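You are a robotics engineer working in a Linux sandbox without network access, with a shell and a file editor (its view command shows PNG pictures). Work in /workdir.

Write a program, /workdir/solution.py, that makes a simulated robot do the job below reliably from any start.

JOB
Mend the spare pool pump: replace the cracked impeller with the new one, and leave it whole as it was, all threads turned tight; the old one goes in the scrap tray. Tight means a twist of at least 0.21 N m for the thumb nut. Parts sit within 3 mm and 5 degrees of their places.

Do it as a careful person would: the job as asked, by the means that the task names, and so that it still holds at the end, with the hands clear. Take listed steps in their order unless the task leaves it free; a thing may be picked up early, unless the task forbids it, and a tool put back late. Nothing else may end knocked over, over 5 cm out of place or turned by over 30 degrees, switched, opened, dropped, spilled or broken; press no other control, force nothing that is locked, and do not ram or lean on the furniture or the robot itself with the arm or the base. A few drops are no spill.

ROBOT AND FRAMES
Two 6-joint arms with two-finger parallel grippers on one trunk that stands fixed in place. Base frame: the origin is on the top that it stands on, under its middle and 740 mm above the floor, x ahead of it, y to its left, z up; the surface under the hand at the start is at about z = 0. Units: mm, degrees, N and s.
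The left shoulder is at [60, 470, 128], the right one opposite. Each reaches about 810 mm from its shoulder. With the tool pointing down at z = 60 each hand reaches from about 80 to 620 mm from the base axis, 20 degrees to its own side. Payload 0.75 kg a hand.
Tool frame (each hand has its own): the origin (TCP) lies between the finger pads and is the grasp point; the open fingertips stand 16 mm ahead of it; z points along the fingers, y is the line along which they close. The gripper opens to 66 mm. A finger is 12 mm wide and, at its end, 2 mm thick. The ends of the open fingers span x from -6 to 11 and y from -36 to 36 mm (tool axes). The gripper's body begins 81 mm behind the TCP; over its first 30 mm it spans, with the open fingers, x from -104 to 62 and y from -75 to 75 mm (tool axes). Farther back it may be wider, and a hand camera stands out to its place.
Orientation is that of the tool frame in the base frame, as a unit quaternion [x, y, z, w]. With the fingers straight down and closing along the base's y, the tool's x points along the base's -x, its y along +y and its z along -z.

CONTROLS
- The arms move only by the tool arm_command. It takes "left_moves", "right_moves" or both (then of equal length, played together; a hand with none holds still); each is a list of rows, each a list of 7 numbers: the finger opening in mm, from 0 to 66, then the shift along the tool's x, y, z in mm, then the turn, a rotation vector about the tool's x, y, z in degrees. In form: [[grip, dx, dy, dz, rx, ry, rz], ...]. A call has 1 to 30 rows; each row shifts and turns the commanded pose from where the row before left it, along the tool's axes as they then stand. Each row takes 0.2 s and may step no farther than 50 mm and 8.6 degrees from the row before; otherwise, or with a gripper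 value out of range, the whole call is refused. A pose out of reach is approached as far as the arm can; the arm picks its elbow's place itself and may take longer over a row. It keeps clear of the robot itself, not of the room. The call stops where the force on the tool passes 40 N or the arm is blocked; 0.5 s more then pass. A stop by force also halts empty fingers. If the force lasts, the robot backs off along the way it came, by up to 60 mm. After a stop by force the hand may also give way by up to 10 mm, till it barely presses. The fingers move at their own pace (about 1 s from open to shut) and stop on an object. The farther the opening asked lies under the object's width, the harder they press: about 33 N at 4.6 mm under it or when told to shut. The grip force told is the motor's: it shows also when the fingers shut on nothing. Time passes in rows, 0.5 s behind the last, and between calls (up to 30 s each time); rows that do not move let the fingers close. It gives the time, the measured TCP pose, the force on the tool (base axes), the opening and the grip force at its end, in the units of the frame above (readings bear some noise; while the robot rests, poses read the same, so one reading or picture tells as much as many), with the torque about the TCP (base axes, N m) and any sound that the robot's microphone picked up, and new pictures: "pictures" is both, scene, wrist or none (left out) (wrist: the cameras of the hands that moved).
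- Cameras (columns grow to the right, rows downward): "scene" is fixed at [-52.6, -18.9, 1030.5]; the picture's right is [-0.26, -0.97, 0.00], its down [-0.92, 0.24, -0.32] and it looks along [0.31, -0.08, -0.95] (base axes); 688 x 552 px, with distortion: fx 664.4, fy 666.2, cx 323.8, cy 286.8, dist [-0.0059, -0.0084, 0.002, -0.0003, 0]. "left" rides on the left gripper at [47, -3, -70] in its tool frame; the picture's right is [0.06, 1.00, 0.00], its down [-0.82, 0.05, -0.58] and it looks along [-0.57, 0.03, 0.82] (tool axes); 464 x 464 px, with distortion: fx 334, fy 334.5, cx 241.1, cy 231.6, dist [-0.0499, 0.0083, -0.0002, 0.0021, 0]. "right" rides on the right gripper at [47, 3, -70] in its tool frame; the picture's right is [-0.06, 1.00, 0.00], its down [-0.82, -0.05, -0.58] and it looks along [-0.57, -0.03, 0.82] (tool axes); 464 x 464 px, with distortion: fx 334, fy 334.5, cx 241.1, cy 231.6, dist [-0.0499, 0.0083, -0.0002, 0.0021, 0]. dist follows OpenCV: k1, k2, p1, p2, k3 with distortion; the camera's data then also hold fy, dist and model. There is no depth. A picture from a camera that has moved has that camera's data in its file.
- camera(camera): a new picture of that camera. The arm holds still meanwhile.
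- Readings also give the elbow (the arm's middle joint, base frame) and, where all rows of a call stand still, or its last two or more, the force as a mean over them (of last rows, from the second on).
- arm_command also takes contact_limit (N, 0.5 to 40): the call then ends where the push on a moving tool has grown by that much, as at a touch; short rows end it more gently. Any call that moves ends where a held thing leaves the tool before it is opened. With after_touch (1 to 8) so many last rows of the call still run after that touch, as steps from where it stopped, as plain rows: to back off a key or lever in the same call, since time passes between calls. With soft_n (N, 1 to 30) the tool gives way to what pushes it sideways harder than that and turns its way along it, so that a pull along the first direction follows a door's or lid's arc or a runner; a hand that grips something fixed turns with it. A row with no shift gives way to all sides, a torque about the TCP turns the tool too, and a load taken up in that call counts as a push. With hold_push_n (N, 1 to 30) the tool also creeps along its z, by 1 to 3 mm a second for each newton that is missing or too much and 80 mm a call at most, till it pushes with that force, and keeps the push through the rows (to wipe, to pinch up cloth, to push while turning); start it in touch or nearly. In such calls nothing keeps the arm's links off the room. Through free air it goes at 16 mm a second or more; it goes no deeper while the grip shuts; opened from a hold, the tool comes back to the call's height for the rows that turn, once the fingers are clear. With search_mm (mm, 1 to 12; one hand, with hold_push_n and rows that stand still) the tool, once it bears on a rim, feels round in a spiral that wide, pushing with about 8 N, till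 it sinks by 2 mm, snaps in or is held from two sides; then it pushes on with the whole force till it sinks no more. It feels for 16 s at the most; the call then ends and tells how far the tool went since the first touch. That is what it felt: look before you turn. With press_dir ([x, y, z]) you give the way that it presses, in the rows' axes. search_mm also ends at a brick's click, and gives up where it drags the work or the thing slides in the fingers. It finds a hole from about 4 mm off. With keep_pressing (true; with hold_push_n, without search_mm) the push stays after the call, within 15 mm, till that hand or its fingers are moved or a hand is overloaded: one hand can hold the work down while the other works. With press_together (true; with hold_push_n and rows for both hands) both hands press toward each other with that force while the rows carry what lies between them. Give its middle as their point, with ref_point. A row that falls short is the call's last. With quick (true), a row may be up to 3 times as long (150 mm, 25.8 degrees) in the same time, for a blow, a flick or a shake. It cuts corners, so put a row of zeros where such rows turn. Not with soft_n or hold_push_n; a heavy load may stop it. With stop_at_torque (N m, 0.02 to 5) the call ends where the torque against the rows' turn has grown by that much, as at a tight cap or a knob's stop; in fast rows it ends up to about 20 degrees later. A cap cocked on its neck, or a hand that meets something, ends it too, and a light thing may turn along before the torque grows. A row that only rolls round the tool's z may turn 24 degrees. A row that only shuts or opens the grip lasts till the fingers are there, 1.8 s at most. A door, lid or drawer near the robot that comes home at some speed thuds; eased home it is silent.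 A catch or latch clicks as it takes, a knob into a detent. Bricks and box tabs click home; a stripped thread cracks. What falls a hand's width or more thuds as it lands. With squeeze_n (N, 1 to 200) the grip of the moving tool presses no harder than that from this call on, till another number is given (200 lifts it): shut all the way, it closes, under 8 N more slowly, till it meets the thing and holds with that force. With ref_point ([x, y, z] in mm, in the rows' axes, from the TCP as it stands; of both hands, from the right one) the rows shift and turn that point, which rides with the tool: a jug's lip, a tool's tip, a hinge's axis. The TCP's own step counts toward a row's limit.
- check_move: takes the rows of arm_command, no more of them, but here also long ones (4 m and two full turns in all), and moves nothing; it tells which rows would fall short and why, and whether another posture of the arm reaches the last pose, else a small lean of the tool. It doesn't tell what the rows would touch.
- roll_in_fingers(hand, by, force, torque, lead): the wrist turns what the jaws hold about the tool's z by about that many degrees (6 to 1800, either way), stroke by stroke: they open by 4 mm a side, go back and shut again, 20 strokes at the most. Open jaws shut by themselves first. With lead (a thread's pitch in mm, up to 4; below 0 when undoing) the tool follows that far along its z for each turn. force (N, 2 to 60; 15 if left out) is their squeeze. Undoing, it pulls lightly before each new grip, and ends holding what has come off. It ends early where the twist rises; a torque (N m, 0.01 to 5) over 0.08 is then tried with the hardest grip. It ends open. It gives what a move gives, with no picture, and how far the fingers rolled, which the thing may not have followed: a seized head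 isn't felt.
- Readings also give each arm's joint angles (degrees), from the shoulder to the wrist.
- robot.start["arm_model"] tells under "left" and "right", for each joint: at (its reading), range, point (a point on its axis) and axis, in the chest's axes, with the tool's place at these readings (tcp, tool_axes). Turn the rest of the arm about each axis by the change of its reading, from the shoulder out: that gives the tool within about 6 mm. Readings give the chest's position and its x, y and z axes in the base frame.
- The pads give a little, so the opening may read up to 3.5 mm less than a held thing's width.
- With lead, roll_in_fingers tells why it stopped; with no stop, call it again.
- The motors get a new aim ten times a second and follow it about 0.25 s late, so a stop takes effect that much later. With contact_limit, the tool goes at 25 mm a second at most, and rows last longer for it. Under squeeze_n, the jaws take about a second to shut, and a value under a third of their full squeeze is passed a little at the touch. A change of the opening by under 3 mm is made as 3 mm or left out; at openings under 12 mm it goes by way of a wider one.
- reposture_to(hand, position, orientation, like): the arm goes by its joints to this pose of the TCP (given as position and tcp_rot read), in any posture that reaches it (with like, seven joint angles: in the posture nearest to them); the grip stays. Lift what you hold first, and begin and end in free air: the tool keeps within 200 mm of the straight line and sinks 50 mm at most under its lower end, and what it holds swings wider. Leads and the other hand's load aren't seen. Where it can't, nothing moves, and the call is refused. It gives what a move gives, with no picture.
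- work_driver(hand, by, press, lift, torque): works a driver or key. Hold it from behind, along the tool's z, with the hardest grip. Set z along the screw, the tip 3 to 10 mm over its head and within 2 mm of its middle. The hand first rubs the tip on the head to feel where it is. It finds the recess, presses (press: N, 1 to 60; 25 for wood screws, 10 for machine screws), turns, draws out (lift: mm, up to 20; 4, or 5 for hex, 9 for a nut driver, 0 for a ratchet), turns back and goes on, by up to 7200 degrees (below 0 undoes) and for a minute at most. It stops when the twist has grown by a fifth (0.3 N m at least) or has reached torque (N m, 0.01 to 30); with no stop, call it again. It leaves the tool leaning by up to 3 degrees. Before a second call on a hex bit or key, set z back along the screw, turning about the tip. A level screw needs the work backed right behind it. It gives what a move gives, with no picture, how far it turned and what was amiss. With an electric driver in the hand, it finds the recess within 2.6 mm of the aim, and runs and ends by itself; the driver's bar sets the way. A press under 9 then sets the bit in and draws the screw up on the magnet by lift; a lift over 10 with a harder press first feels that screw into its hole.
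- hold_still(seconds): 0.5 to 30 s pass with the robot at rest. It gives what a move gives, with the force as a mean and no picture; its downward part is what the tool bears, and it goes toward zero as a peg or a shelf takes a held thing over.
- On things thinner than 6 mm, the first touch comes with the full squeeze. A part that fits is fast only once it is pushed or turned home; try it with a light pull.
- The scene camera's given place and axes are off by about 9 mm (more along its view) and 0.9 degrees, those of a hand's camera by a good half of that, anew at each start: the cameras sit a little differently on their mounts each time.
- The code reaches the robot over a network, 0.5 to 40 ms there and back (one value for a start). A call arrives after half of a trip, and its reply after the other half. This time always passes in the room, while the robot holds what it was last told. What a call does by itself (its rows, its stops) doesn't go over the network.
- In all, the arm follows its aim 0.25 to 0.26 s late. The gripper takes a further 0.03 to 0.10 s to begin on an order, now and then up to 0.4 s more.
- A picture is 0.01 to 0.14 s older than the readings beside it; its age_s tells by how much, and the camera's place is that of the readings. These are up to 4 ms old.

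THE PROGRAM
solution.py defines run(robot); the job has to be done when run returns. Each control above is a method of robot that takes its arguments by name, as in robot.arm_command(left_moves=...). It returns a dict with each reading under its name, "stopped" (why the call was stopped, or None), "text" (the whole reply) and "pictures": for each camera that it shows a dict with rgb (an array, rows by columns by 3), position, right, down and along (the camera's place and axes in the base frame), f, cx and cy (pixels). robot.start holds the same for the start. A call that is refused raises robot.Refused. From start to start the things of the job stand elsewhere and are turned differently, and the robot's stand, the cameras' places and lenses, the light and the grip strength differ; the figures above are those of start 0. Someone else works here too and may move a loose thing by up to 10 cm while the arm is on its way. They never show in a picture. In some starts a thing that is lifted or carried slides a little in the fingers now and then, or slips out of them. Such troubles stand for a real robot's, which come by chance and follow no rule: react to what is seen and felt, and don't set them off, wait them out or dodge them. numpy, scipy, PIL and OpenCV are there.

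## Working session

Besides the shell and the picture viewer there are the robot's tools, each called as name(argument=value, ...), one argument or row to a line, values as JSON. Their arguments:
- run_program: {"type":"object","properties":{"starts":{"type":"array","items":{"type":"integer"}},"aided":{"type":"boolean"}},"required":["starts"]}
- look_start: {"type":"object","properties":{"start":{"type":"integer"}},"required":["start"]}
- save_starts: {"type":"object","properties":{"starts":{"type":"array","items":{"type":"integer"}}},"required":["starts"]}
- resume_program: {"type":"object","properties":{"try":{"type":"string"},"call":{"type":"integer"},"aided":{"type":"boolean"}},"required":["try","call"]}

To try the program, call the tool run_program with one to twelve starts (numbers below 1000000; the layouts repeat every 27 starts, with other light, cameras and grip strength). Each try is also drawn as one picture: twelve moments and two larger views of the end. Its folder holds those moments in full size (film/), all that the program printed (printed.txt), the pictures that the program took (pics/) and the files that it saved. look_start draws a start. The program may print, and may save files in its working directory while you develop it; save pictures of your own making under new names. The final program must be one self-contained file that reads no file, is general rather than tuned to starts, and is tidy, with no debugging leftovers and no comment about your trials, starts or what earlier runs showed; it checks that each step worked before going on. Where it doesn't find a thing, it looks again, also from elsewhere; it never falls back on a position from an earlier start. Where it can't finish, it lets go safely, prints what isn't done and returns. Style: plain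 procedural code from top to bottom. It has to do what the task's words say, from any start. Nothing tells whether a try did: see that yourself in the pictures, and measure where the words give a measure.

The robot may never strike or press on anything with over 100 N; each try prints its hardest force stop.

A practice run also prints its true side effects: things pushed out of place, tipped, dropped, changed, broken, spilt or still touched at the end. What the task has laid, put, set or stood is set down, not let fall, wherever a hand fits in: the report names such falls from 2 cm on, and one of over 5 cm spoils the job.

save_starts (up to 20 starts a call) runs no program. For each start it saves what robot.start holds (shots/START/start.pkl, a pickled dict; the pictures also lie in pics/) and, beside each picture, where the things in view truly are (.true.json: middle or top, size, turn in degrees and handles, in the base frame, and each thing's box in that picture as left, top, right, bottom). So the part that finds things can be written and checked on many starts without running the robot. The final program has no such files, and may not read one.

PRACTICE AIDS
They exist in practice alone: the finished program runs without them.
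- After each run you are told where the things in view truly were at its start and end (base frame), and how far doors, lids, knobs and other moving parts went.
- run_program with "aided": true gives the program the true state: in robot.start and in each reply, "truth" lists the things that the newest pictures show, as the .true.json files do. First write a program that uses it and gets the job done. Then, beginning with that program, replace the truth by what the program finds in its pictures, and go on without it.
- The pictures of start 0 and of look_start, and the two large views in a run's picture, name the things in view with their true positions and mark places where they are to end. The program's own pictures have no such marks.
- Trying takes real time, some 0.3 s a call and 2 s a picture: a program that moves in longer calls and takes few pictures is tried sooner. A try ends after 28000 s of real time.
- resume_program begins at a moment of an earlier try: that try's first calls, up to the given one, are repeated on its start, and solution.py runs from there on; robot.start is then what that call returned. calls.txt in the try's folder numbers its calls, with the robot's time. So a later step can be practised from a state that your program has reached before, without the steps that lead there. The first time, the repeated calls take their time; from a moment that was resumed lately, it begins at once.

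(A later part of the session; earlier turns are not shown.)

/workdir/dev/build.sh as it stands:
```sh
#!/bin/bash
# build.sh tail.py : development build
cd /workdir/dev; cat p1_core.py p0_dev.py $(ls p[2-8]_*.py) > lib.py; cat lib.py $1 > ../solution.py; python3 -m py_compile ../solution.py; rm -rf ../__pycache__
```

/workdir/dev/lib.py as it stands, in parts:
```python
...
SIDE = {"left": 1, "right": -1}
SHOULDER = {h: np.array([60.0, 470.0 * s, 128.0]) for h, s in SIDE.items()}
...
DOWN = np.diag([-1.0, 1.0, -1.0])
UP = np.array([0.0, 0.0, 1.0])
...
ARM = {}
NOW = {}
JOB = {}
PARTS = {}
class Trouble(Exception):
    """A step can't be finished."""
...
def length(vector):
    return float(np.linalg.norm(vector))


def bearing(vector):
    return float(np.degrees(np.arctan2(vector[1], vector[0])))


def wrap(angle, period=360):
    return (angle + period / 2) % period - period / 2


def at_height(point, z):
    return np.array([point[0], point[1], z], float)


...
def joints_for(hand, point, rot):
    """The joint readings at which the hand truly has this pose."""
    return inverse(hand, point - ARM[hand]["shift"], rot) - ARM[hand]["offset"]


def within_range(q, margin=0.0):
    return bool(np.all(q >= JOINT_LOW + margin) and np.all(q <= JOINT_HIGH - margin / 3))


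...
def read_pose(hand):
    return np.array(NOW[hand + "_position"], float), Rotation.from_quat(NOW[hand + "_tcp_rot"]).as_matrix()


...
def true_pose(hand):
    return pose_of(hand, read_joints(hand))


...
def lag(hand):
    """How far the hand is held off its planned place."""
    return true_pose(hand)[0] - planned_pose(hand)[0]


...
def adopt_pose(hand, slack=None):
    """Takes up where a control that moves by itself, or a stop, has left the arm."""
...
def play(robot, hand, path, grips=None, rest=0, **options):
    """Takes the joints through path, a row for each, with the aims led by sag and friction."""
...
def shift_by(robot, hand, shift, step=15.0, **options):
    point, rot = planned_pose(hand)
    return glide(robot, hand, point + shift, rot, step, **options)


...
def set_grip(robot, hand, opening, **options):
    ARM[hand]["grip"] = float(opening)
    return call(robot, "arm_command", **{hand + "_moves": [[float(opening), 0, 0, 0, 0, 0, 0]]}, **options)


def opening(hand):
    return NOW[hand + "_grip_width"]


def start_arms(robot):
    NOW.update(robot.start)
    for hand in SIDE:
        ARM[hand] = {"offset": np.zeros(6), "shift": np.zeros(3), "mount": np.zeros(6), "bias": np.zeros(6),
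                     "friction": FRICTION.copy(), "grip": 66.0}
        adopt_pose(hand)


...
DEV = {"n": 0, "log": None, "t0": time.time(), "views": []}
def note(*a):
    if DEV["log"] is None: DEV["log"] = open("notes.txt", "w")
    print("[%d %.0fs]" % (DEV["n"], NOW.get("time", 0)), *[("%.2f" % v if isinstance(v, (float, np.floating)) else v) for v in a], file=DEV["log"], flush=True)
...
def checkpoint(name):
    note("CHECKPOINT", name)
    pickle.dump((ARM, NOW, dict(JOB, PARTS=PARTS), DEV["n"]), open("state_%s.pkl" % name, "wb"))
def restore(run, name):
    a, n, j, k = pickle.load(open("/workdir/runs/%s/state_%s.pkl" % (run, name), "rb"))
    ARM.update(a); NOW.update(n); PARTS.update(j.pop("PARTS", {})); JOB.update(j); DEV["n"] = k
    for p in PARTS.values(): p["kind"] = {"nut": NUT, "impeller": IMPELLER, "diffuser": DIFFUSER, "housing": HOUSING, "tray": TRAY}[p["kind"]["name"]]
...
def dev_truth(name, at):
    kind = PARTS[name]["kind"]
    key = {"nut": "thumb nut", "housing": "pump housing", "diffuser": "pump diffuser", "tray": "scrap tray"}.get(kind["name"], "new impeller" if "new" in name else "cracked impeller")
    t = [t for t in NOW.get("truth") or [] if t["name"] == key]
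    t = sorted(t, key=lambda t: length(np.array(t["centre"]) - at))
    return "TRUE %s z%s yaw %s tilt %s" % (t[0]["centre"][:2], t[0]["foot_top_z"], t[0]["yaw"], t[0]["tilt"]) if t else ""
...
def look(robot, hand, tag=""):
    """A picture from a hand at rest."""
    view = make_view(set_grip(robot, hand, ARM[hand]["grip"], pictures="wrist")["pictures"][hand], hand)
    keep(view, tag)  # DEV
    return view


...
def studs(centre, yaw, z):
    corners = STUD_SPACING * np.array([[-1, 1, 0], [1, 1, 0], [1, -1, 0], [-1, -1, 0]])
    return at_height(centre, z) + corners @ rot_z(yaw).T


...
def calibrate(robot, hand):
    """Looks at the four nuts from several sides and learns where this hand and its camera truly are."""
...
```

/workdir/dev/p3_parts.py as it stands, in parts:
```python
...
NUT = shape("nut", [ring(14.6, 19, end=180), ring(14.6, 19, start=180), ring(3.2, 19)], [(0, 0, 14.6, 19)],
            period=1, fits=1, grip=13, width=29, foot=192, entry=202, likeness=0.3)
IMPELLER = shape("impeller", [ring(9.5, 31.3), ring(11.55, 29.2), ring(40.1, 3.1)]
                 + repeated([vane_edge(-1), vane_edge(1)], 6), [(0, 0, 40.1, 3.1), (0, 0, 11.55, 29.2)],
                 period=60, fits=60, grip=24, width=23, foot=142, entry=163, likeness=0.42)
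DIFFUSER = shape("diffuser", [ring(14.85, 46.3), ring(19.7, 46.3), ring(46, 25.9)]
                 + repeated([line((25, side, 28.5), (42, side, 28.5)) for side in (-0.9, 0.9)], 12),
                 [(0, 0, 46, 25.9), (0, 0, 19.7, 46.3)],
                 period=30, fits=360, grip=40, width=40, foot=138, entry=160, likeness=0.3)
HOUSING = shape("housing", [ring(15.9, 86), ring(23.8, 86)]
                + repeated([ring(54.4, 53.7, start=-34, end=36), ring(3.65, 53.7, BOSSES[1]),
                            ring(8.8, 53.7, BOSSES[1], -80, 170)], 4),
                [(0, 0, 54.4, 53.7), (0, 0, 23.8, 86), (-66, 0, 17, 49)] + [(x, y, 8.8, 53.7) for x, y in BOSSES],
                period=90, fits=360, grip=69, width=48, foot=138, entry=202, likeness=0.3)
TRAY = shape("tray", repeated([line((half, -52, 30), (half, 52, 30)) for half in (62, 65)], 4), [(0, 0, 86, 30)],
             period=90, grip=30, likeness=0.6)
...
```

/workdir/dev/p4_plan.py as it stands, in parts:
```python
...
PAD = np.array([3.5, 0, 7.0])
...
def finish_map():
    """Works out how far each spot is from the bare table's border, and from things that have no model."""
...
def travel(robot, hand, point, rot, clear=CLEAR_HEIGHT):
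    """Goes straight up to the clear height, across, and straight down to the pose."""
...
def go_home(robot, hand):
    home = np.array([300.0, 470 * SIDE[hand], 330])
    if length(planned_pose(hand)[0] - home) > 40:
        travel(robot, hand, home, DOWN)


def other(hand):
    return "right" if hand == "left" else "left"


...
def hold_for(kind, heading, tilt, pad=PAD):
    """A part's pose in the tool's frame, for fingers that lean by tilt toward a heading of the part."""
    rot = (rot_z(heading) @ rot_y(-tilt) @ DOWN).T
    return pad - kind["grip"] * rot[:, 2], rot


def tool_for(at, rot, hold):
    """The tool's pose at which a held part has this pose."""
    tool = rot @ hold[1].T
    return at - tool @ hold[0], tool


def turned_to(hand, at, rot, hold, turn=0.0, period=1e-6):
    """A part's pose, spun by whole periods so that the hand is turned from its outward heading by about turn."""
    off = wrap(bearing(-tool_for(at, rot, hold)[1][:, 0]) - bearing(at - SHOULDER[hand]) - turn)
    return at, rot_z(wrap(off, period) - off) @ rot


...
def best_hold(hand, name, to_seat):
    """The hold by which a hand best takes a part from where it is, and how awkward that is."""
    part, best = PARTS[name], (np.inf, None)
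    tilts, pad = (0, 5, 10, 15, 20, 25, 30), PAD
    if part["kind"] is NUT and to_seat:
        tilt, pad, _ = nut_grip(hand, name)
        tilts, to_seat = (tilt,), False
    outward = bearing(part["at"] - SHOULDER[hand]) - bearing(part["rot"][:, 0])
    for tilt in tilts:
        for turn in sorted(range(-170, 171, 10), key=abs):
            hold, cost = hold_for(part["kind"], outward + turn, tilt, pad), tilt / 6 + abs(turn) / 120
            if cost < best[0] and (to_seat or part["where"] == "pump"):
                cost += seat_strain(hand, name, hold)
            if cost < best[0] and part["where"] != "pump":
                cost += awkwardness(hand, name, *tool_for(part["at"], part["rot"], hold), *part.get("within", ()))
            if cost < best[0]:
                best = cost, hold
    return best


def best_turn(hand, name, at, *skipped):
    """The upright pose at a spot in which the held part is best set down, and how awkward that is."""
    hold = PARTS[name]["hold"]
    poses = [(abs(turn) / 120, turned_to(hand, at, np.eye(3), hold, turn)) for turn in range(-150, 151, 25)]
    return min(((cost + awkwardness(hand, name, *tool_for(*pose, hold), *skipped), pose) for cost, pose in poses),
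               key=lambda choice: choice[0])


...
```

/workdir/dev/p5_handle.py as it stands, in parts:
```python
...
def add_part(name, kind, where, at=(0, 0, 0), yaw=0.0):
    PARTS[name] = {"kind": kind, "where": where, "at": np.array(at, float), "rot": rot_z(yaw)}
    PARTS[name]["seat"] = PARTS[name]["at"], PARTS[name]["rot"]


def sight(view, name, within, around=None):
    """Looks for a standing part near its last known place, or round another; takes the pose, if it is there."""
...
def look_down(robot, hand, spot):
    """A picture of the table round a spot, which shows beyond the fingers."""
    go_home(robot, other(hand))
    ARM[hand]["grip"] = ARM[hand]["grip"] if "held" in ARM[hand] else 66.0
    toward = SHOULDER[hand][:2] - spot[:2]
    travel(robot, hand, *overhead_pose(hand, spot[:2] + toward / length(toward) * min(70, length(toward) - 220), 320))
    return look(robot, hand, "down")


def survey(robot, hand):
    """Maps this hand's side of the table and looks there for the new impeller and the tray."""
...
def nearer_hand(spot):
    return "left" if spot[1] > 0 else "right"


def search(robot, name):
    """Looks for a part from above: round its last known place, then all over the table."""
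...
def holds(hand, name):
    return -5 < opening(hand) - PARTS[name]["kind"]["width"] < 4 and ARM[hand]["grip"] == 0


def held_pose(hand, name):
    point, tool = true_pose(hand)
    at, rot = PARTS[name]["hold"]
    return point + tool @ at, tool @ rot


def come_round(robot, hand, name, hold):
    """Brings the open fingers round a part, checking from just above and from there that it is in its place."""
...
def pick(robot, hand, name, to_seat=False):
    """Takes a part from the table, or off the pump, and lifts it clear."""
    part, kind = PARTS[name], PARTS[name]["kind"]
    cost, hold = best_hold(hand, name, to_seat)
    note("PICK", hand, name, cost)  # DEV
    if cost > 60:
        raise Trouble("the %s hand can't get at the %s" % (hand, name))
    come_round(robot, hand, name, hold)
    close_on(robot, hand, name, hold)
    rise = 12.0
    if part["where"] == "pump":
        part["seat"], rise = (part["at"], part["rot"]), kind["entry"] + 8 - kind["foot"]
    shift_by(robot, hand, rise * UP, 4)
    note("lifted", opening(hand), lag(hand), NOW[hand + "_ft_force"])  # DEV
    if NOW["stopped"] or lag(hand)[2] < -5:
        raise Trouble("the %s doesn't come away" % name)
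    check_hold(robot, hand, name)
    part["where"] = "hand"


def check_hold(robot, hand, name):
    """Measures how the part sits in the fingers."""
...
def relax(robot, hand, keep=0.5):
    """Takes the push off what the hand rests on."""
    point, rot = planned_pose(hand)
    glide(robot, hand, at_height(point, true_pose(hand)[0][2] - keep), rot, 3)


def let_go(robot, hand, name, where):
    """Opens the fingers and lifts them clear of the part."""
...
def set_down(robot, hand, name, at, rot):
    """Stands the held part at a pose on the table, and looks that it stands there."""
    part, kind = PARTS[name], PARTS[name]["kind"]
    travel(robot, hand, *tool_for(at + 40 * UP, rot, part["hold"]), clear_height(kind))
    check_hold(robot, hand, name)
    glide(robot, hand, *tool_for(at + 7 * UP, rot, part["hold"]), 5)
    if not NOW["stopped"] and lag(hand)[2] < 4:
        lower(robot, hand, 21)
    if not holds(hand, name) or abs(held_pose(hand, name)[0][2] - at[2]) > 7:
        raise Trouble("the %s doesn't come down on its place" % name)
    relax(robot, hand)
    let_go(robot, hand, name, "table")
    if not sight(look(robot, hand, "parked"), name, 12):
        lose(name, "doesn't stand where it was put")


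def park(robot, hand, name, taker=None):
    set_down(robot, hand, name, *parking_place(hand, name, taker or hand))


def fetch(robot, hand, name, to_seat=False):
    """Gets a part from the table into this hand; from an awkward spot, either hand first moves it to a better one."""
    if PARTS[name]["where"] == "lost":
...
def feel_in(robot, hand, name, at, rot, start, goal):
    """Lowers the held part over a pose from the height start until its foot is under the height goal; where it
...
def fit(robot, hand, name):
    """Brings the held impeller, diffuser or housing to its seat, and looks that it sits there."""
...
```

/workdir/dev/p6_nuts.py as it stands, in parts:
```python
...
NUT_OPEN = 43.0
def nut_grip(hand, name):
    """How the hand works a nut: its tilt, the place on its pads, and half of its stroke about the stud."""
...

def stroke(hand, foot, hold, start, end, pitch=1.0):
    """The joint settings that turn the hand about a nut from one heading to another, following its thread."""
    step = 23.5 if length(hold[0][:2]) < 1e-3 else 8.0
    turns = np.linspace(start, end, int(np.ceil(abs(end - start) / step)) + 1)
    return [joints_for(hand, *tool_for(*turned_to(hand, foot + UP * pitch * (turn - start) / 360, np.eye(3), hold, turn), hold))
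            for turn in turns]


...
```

View /workdir/pics/m.png

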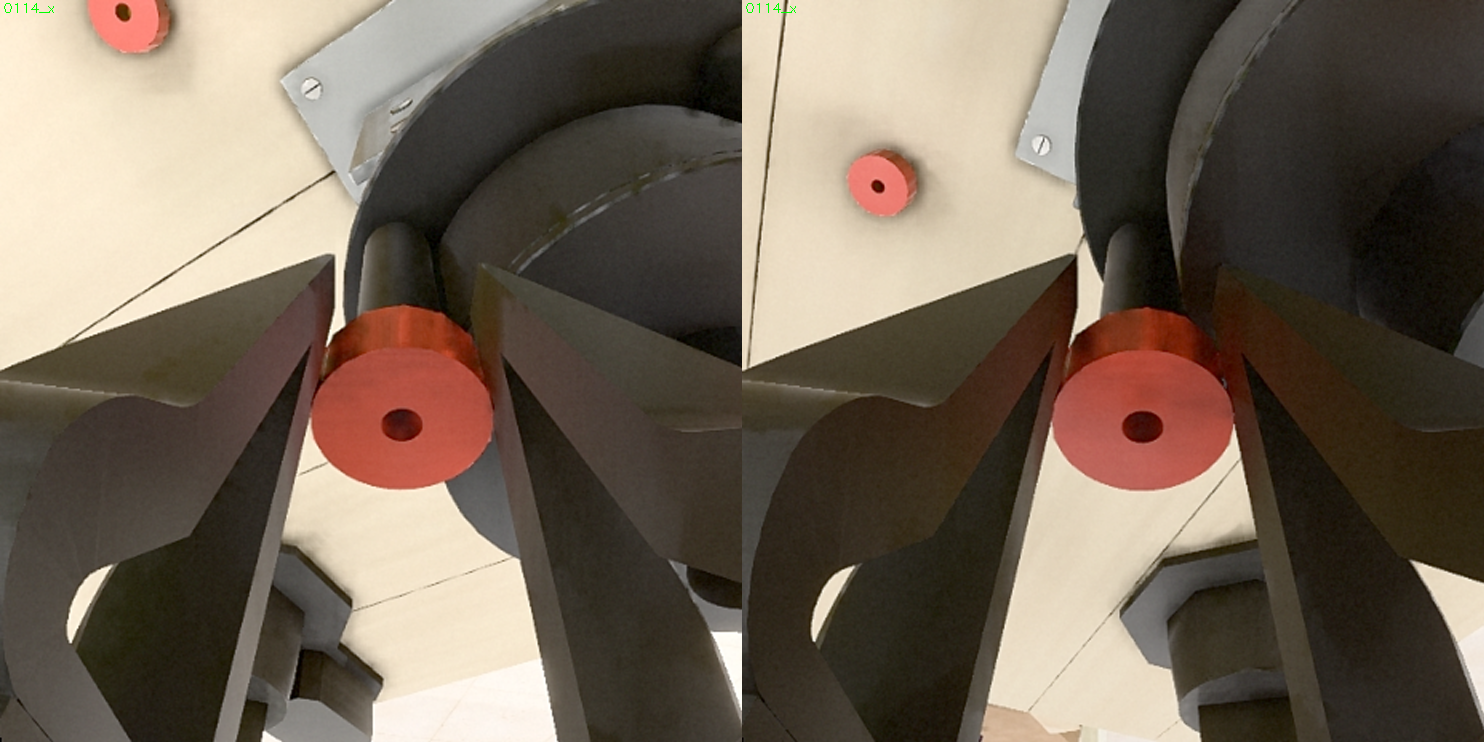

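```bash
cd /workdir/dev; python3 - <<'E'
s=open('p3_parts.py').read()
s=s.replace("period=1, fits=1, grip=13, width=29,","period=1, fits=1, grip=15, width=29,")
open('p3_parts.py','w').write(s)
s=open('p4_plan.py').read()
s=s.replace(', *part.get("within", ()))',')')
open('p4_plan.py','w').write(s)
s=open('p5_handle.py').read()
s=s.replace('''    ARM[hand]["grip"] = ARM[hand]["grip"] if "held" in ARM[hand] else 66.0
''','''    ARM[hand]["grip"] = 66.0
''')
s=s.replace('''-5 < opening(hand) - PARTS[name]["kind"]["width"] < 4 and''','''-3.3 < opening(hand) - PARTS[name]["kind"]["width"] < 3 and''')
s=s.replace('''        part["seat"], rise = (part["at"], part["rot"]), kind["entry"] + 8 - kind["foot"]
''','''        rise = kind["entry"] + 8 - part["at"][2]
        if not part.get("was out"):
            part["seat"] = part["at"], part["rot"]
''')
s=s.replace('''    check_hold(robot, hand, name)
    part["where"] = "hand"
''','''    part["where"], part["was out"] = "hand", True
    check_hold(robot, hand, name)
''')
a=s.index('    relax(robot, hand)\n    let_go(robot, hand, name, "pump")')
s=s[:a]+'''    relax(robot, hand)
    let_go(robot, hand, name, "pump")


def sits(robot, hand, name):
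    """Looks from just above whether a part is in its seat."""
    part, kind = PARTS[name], PARTS[name]["kind"]
    seen = sight(look(robot, hand, "fitted"), name, 6)
    off, turn = part["at"] - part["seat"][0], bearing(part["rot"][:, 0]) - bearing(part["seat"][1][:, 0])
    note("FITTED", name, seen, off, wrap(turn, kind["fits"]), np.degrees(part["rot"][:2, 2]))  # DEV
    return seen and length(off[:2]) < 2.5 and off[2] < 1.6 and abs(wrap(turn, kind["fits"])) < 4
'''
open('p5_handle.py','w').write(s)
s=open('p6_nuts.py').read()
a=s.index('def stroke(')
s=s[:a]+'''def stroke(hand, foot, hold, start, end):
    """The joint settings that turn the hand about a nut from one heading to another."""
    step = 23.5 if length(hold[0][:2]) < 1e-3 else 8.0
    return [joints_for(hand, *tool_for(*turned_to(hand, foot, np.eye(3), hold, turn), hold))
            for turn in np.linspace(start, end, int(np.ceil(abs(end - start) / step)) + 1)]


def regrip(robot, hand, name, foot, hold, start, end):
    """Opens the fingers, turns them back round the nut and shuts them again."""
    path = stroke(hand, foot, hold, start, end)
    ARM[hand]["q"], ARM[hand]["lean"] = path[0], np.zeros(6)
    play(robot, hand, path[:1] + path + path[-1:], [ARM[hand]["grip"]] + [NUT_OPEN] * len(path) + [0])
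    note("  regrip", opening(hand), lag(hand))  # DEV
    if NOW["stopped"] or not holds(hand, name) or length(lag(hand)[:2]) > 4.5:
        raise Trouble("the fingers have lost the " + name)


def comes_off(robot, hand):
    """Pulls lightly on the held nut; tells whether it follows."""
    height = true_pose(hand)[0][2]
    shift_by(robot, hand, UP * (6 + lag(hand)[2]), 3)
    note("  pull", true_pose(hand)[0][2] - height)  # DEV
    return true_pose(hand)[0][2] - height > 3


def twist(hand):
    """The torque with which the hand's last joint turns clockwise, its own friction included."""
    return -float(np.dot(NOW[hand + "_torque"], read_pose(hand)[1][:, 2]))


def nut_hold(hand, name, tilt, pad):
    part = PARTS[name]
    return hold_for(NUT, bearing(part["at"] - SHOULDER[hand]) - bearing(part["rot"][:, 0]), tilt, pad)


def unscrew(robot, hand, name):
    """Turns a nut back, stroke by stroke, till a light pull lifts it off its stud."""
    part = PARTS[name]
    tilt, pad, half = nut_grip(hand, name)
    hold, heading = nut_hold(hand, name, tilt, pad), 0
    note("UNSCREW", name, tilt, half)  # DEV
    come_round(robot, hand, name, hold)
    note("  seen-model", part["at"] - part["seat"][0])  # DEV
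    while part["at"][2] < NUT["entry"]:
        foot = at_height(part["seat"][0], part["at"][2])
        regrip(robot, hand, name, foot, hold, heading, -half)
        play(robot, hand, stroke(hand, foot, hold, -half, half)[1:])
        part["at"], heading = foot + UP * half / 180, half
        note("stroke", part["at"][2], opening(hand), lag(hand), twist(hand), dev_truth(name, foot))  # DEV
        if part["at"][2] > NUT["foot"] + 4 and holds(hand, name) and comes_off(robot, hand):
            part["hold"], part["where"], ARM[hand]["held"] = hold, "hand", name
            shift_by(robot, hand, 6 * UP, 3)
            return
    raise Trouble("the %s doesn't come off" % name)


def start_thread(robot, hand, name):
    """Puts the held nut on its stud and turns it with a light push, till a light pull no longer lifts it."""
    part, stud = PARTS[name], PARTS[name]["seat"][0]
    half = min(nut_grip(hand, name)[2], 150)
    at, rot = turned_to(hand, at_height(stud, NUT["entry"] + 12), np.eye(3), part["hold"], half)
    travel(robot, hand, *tool_for(at, rot, part["hold"]))
    check_hold(robot, hand, name)
    if not all(within_range(q, -4) for q in stroke(hand, at_height(stud, NUT["entry"]), part["hold"], half, -half)):
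        raise Trouble("the %s sits askew in the fingers" % name)
    for attempt in range(8):
        heading = half if attempt == 0 else -half
        feel_in(robot, hand, name, *turned_to(hand, stud, np.eye(3), part["hold"], heading), NUT["entry"] + 3, NUT["entry"] - 2)
        foot = at_height(stud, held_pose(hand, name)[0][2])
        if attempt:
            regrip(robot, hand, name, foot, part["hold"], -half, half)
        play(robot, hand, stroke(hand, foot - 3 * UP, part["hold"], half, -half))
        note("start", attempt, held_pose(hand, name)[0][2], lag(hand), twist(hand), dev_truth(name, foot))  # DEV
        if not comes_off(robot, hand):
            relax(robot, hand)
            return let_go(robot, hand, name, "pump")
    raise Trouble("the thread doesn't take the " + name)


def tighten(robot, hand, name):
    """Runs a started nut down till it bears, and twists it tight."""
    part, stud = PARTS[name], PARTS[name]["seat"][0]
    tilt, pad, half = nut_grip(hand, name)
    hold, heading, free = nut_hold(hand, name, tilt, pad), 0, [0.12]
    come_round(robot, hand, name, hold)
    z = part["at"][2]
    note("RUN DOWN", name, part["at"] - stud)  # DEV
    while free[-1] < np.median(free) + 0.11:
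        if z < NUT["foot"] - 3:
            raise Trouble("the %s doesn't come to bear" % name)
        foot = at_height(stud, max(z, NUT["foot"]))
        regrip(robot, hand, name, foot, hold, heading, half)
        turns = np.linspace(half, -half, 2 if z - half / 180 > NUT["foot"] + 1.1 else int(half / 11.8) + 2)
        for before, heading in zip(turns, turns[1:]):
            play(robot, hand, stroke(hand, foot, hold, before, heading)[1:])
            z -= (before - heading) / 360
            free.append(twist(hand))
            note("  down", z, heading, free[-1], opening(hand), dev_truth(name, foot))  # DEV
            if free[-1] >= np.median(free) + 0.11:
                break
    part["at"], hold = stud, nut_hold(hand, name, tilt, PAD)
    start = min(half, 32)
    for attempt in range(2):
        regrip(robot, hand, name, stud, hold, heading, start)
        for heading in np.arange(start - 8, -start - 1, -8):
            play(robot, hand, stroke(hand, stud, hold, heading, heading))
            note("  tight", heading, twist(hand) - np.median(free), opening(hand), lag(hand), dev_truth(name, stud))  # DEV
    set_grip(robot, hand, NUT_OPEN)
    shift_by(robot, hand, 26 * UP, 8)
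    part["where"] = "done"
'''
open('p6_nuts.py','w').write(s)
E
cat > p7_job.py <<'E'


# ---------------------------------------------------------------- the job

NUTS = ["first nut", "second nut", "third nut", "fourth nut"]


def prepare(robot):
    """Learns where the hands truly are, and where the pump, the new impeller, the tray and the bare table are."""
    add_part("new impeller", IMPELLER, "lost")
    add_part("scrap tray", TRAY, "lost")
    for hand in SIDE:
        go_home(robot, other(hand))
        calibrate(robot, hand)
        survey(robot, hand)
    for name in ("new impeller", "scrap tray"):
        if PARTS[name]["where"] == "lost":
            search(robot, name)
    for name, stud in zip(NUTS, studs(JOB["pump"], JOB["yaw"], NUT["foot"])):
        add_part(name, NUT, "pump", stud)
    for name, kind in (("housing", HOUSING), ("diffuser", DIFFUSER), ("old impeller", IMPELLER)):
        add_part(name, kind, "pump", at_height(JOB["pump"], kind["foot"]), JOB["yaw"])
    finish_map()


def take_off(robot, name):
    """Takes a part off the pump and stands it on the table."""
    part = PARTS[name]
    hand = nearer_hand(part["seat"][0])
    if part["where"] == "pump":
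        if part["kind"] is NUT:
            unscrew(robot, hand, name)
        else:
            pick(robot, hand, name)
        park(robot, hand, name, nearer_hand(PARTS["scrap tray"]["at"]) if name == "old impeller" else hand)
    if part["where"] == "lost":
        search(robot, name)


def scrap(robot, name):
    """Sets the old impeller down in the tray, and looks that it lies there."""
    part, tray = PARTS[name], PARTS["scrap tray"]
    for attempt in range(2):
        search(robot, "scrap tray")
        if part["where"] == "lost":
            search(robot, name)
        off = (part["at"] - tray["at"]) @ tray["rot"]
        note("in tray?", off)  # DEV
        if np.abs(off[:2]).max() < 26 and off[2] < 10:
            part["where"] = "done"
            return
        if attempt == 0:
            hand = nearer_hand(tray["at"])
            fetch(robot, hand, name)
            set_down(robot, hand, name, *best_turn(hand, name, at_height(tray["at"], 4), "scrap tray")[1])
    raise Trouble("the old impeller isn't in the tray")


def put_in(robot, name):
    """Fits the new impeller, the diffuser or the housing; one that doesn't sit is lifted and fitted again."""
    hand = nearer_hand(JOB["pump"])
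    fetch(robot, hand, name, True)
    fit(robot, hand, name)
    if not sits(robot, hand, name):
        raise Trouble("the %s isn't in its seat" % name)
    PARTS[name]["where"] = "done"


def screw_on(robot, name):
    hand = nearer_hand(PARTS[name]["seat"][0])
    if PARTS[name]["where"] != "pump":
        fetch(robot, hand, name, True)
        start_thread(robot, hand, name)
    tighten(robot, hand, name)


def free_hands(robot):
    """After a mishap: puts down what a hand still carries, and lets go of all else."""
    for hand, arm in ARM.items():
        name = arm.get("held")
        if name and PARTS[name]["where"] == "hand":
            if holds(hand, name):
                park(robot, hand, name)
                continue
            PARTS[name]["at"], PARTS[name]["where"] = at_height(held_pose(hand, name)[0], 0), "lost"
        arm.pop("held", None)
        if arm["grip"] == 0:
            adopt_pose(hand)
            set_grip(robot, hand, min(opening(hand) + 15, 66))


def insist(robot, step, name):
    for attempt in range(5):
        try:
            free_hands(robot)
            return step(robot, name)
        except Trouble as trouble:
            print("%s: %s." % (name.capitalize(), trouble))
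            note("TROUBLE", step.__name__, name, trouble)  # DEV
            if DEV.get("strict"): checkpoint("trouble"); raise SystemExit  # DEV
    raise Trouble("the %s can't be dealt with" % name)


STEPS = ([(take_off, name) for name in NUTS + ["housing", "diffuser", "old impeller"]] + [(scrap, "old impeller")]
         + [(put_in, name) for name in ("new impeller", "diffuser", "housing")]
         + [(screw_on, NUTS[i]) for i in (0, 2, 1, 3)])
E
cat > t14.py <<'E'
RESUME = None
def run(robot):
    DEV['strict'] = True
    first = 0
    if RESUME:
        restore(RESUME[0], 's%d' % RESUME[1]); NOW.update(robot.start); first = RESUME[1]
    else:
        start_arms(robot); prepare(robot)
    for i, (step, name) in list(enumerate(STEPS))[first:]:
        checkpoint('s%d' % i)
        if name == "new impeller": PARTS[name]["seat"], PARTS[name]["was out"] = PARTS["old impeller"]["seat"], True
        insist(robot, step, name)
    for hand in SIDE: go_home(robot, hand)
E
./build.sh t14.py
```

```text
(no output)
```

run_program(
  starts=[0],
  aided=true,
)

```text
start 0: the program ran to its end; ended at 1313 s after 776 calls; force stops 0; side effects: none; picture: runs/025_start0/film.png
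truly, at the start (base frame, mm): new impeller middle [168.0, -18.0, 16.0], turned -116.0 degrees; pump diffuser middle [277.0, 106.0, 161.0], turned -90.0 degrees; pump housing middle [264.0, 106.0, 181.0], turned -90.0 degrees; thumb nut middle [232.0, 152.0, 202.0], turned -90.0 degrees; thumb nut middle [323.0, 152.0, 202.0], turned -90.0 degrees; thumb nut middle [232.0, 61.0, 202.0], turned -90.0 degrees; thumb nut middle [323.0, 61.0, 202.0], turned -90.0 degrees; cracked impeller middle [277.0, 106.0, 158.0], turned -90.0 degrees; spare scrap top [257.0, -244.0, 4.0], turned -90.0 degrees; scrap tray middle [257.0, -244.0, 15.0], turned -90.0 degrees; leaflet middle [478.0, -194.0, 133.0], turned -95.0 degrees
truly, at the end (base frame, mm): new impeller middle [278.0, 106.0, 158.0], turned -88.0 degrees; pump diffuser middle [278.0, 107.0, 161.0], turned -90.0 degrees; pump housing middle [264.0, 107.0, 181.0], turned -90.0 degrees; thumb nut middle [232.0, 152.0, 202.0], turned 27.0 degrees; thumb nut middle [323.0, 152.0, 202.0], turned -84.0 degrees; thumb nut middle [232.0, 61.0, 202.0], turned 3.0 degrees; thumb nut middle [323.0, 61.0, 202.0], turned -10.0 degrees; cracked impeller middle [261.0, -246.0, 20.0], turned -126.0 degrees; spare scrap top [257.0, -244.0, 4.0], turned -90.0 degrees; scrap tray middle [257.0, -244.0, 15.0], turned -90.0 degrees; leaflet middle [478.0, -194.0, 133.0], turned -95.0 degrees
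```

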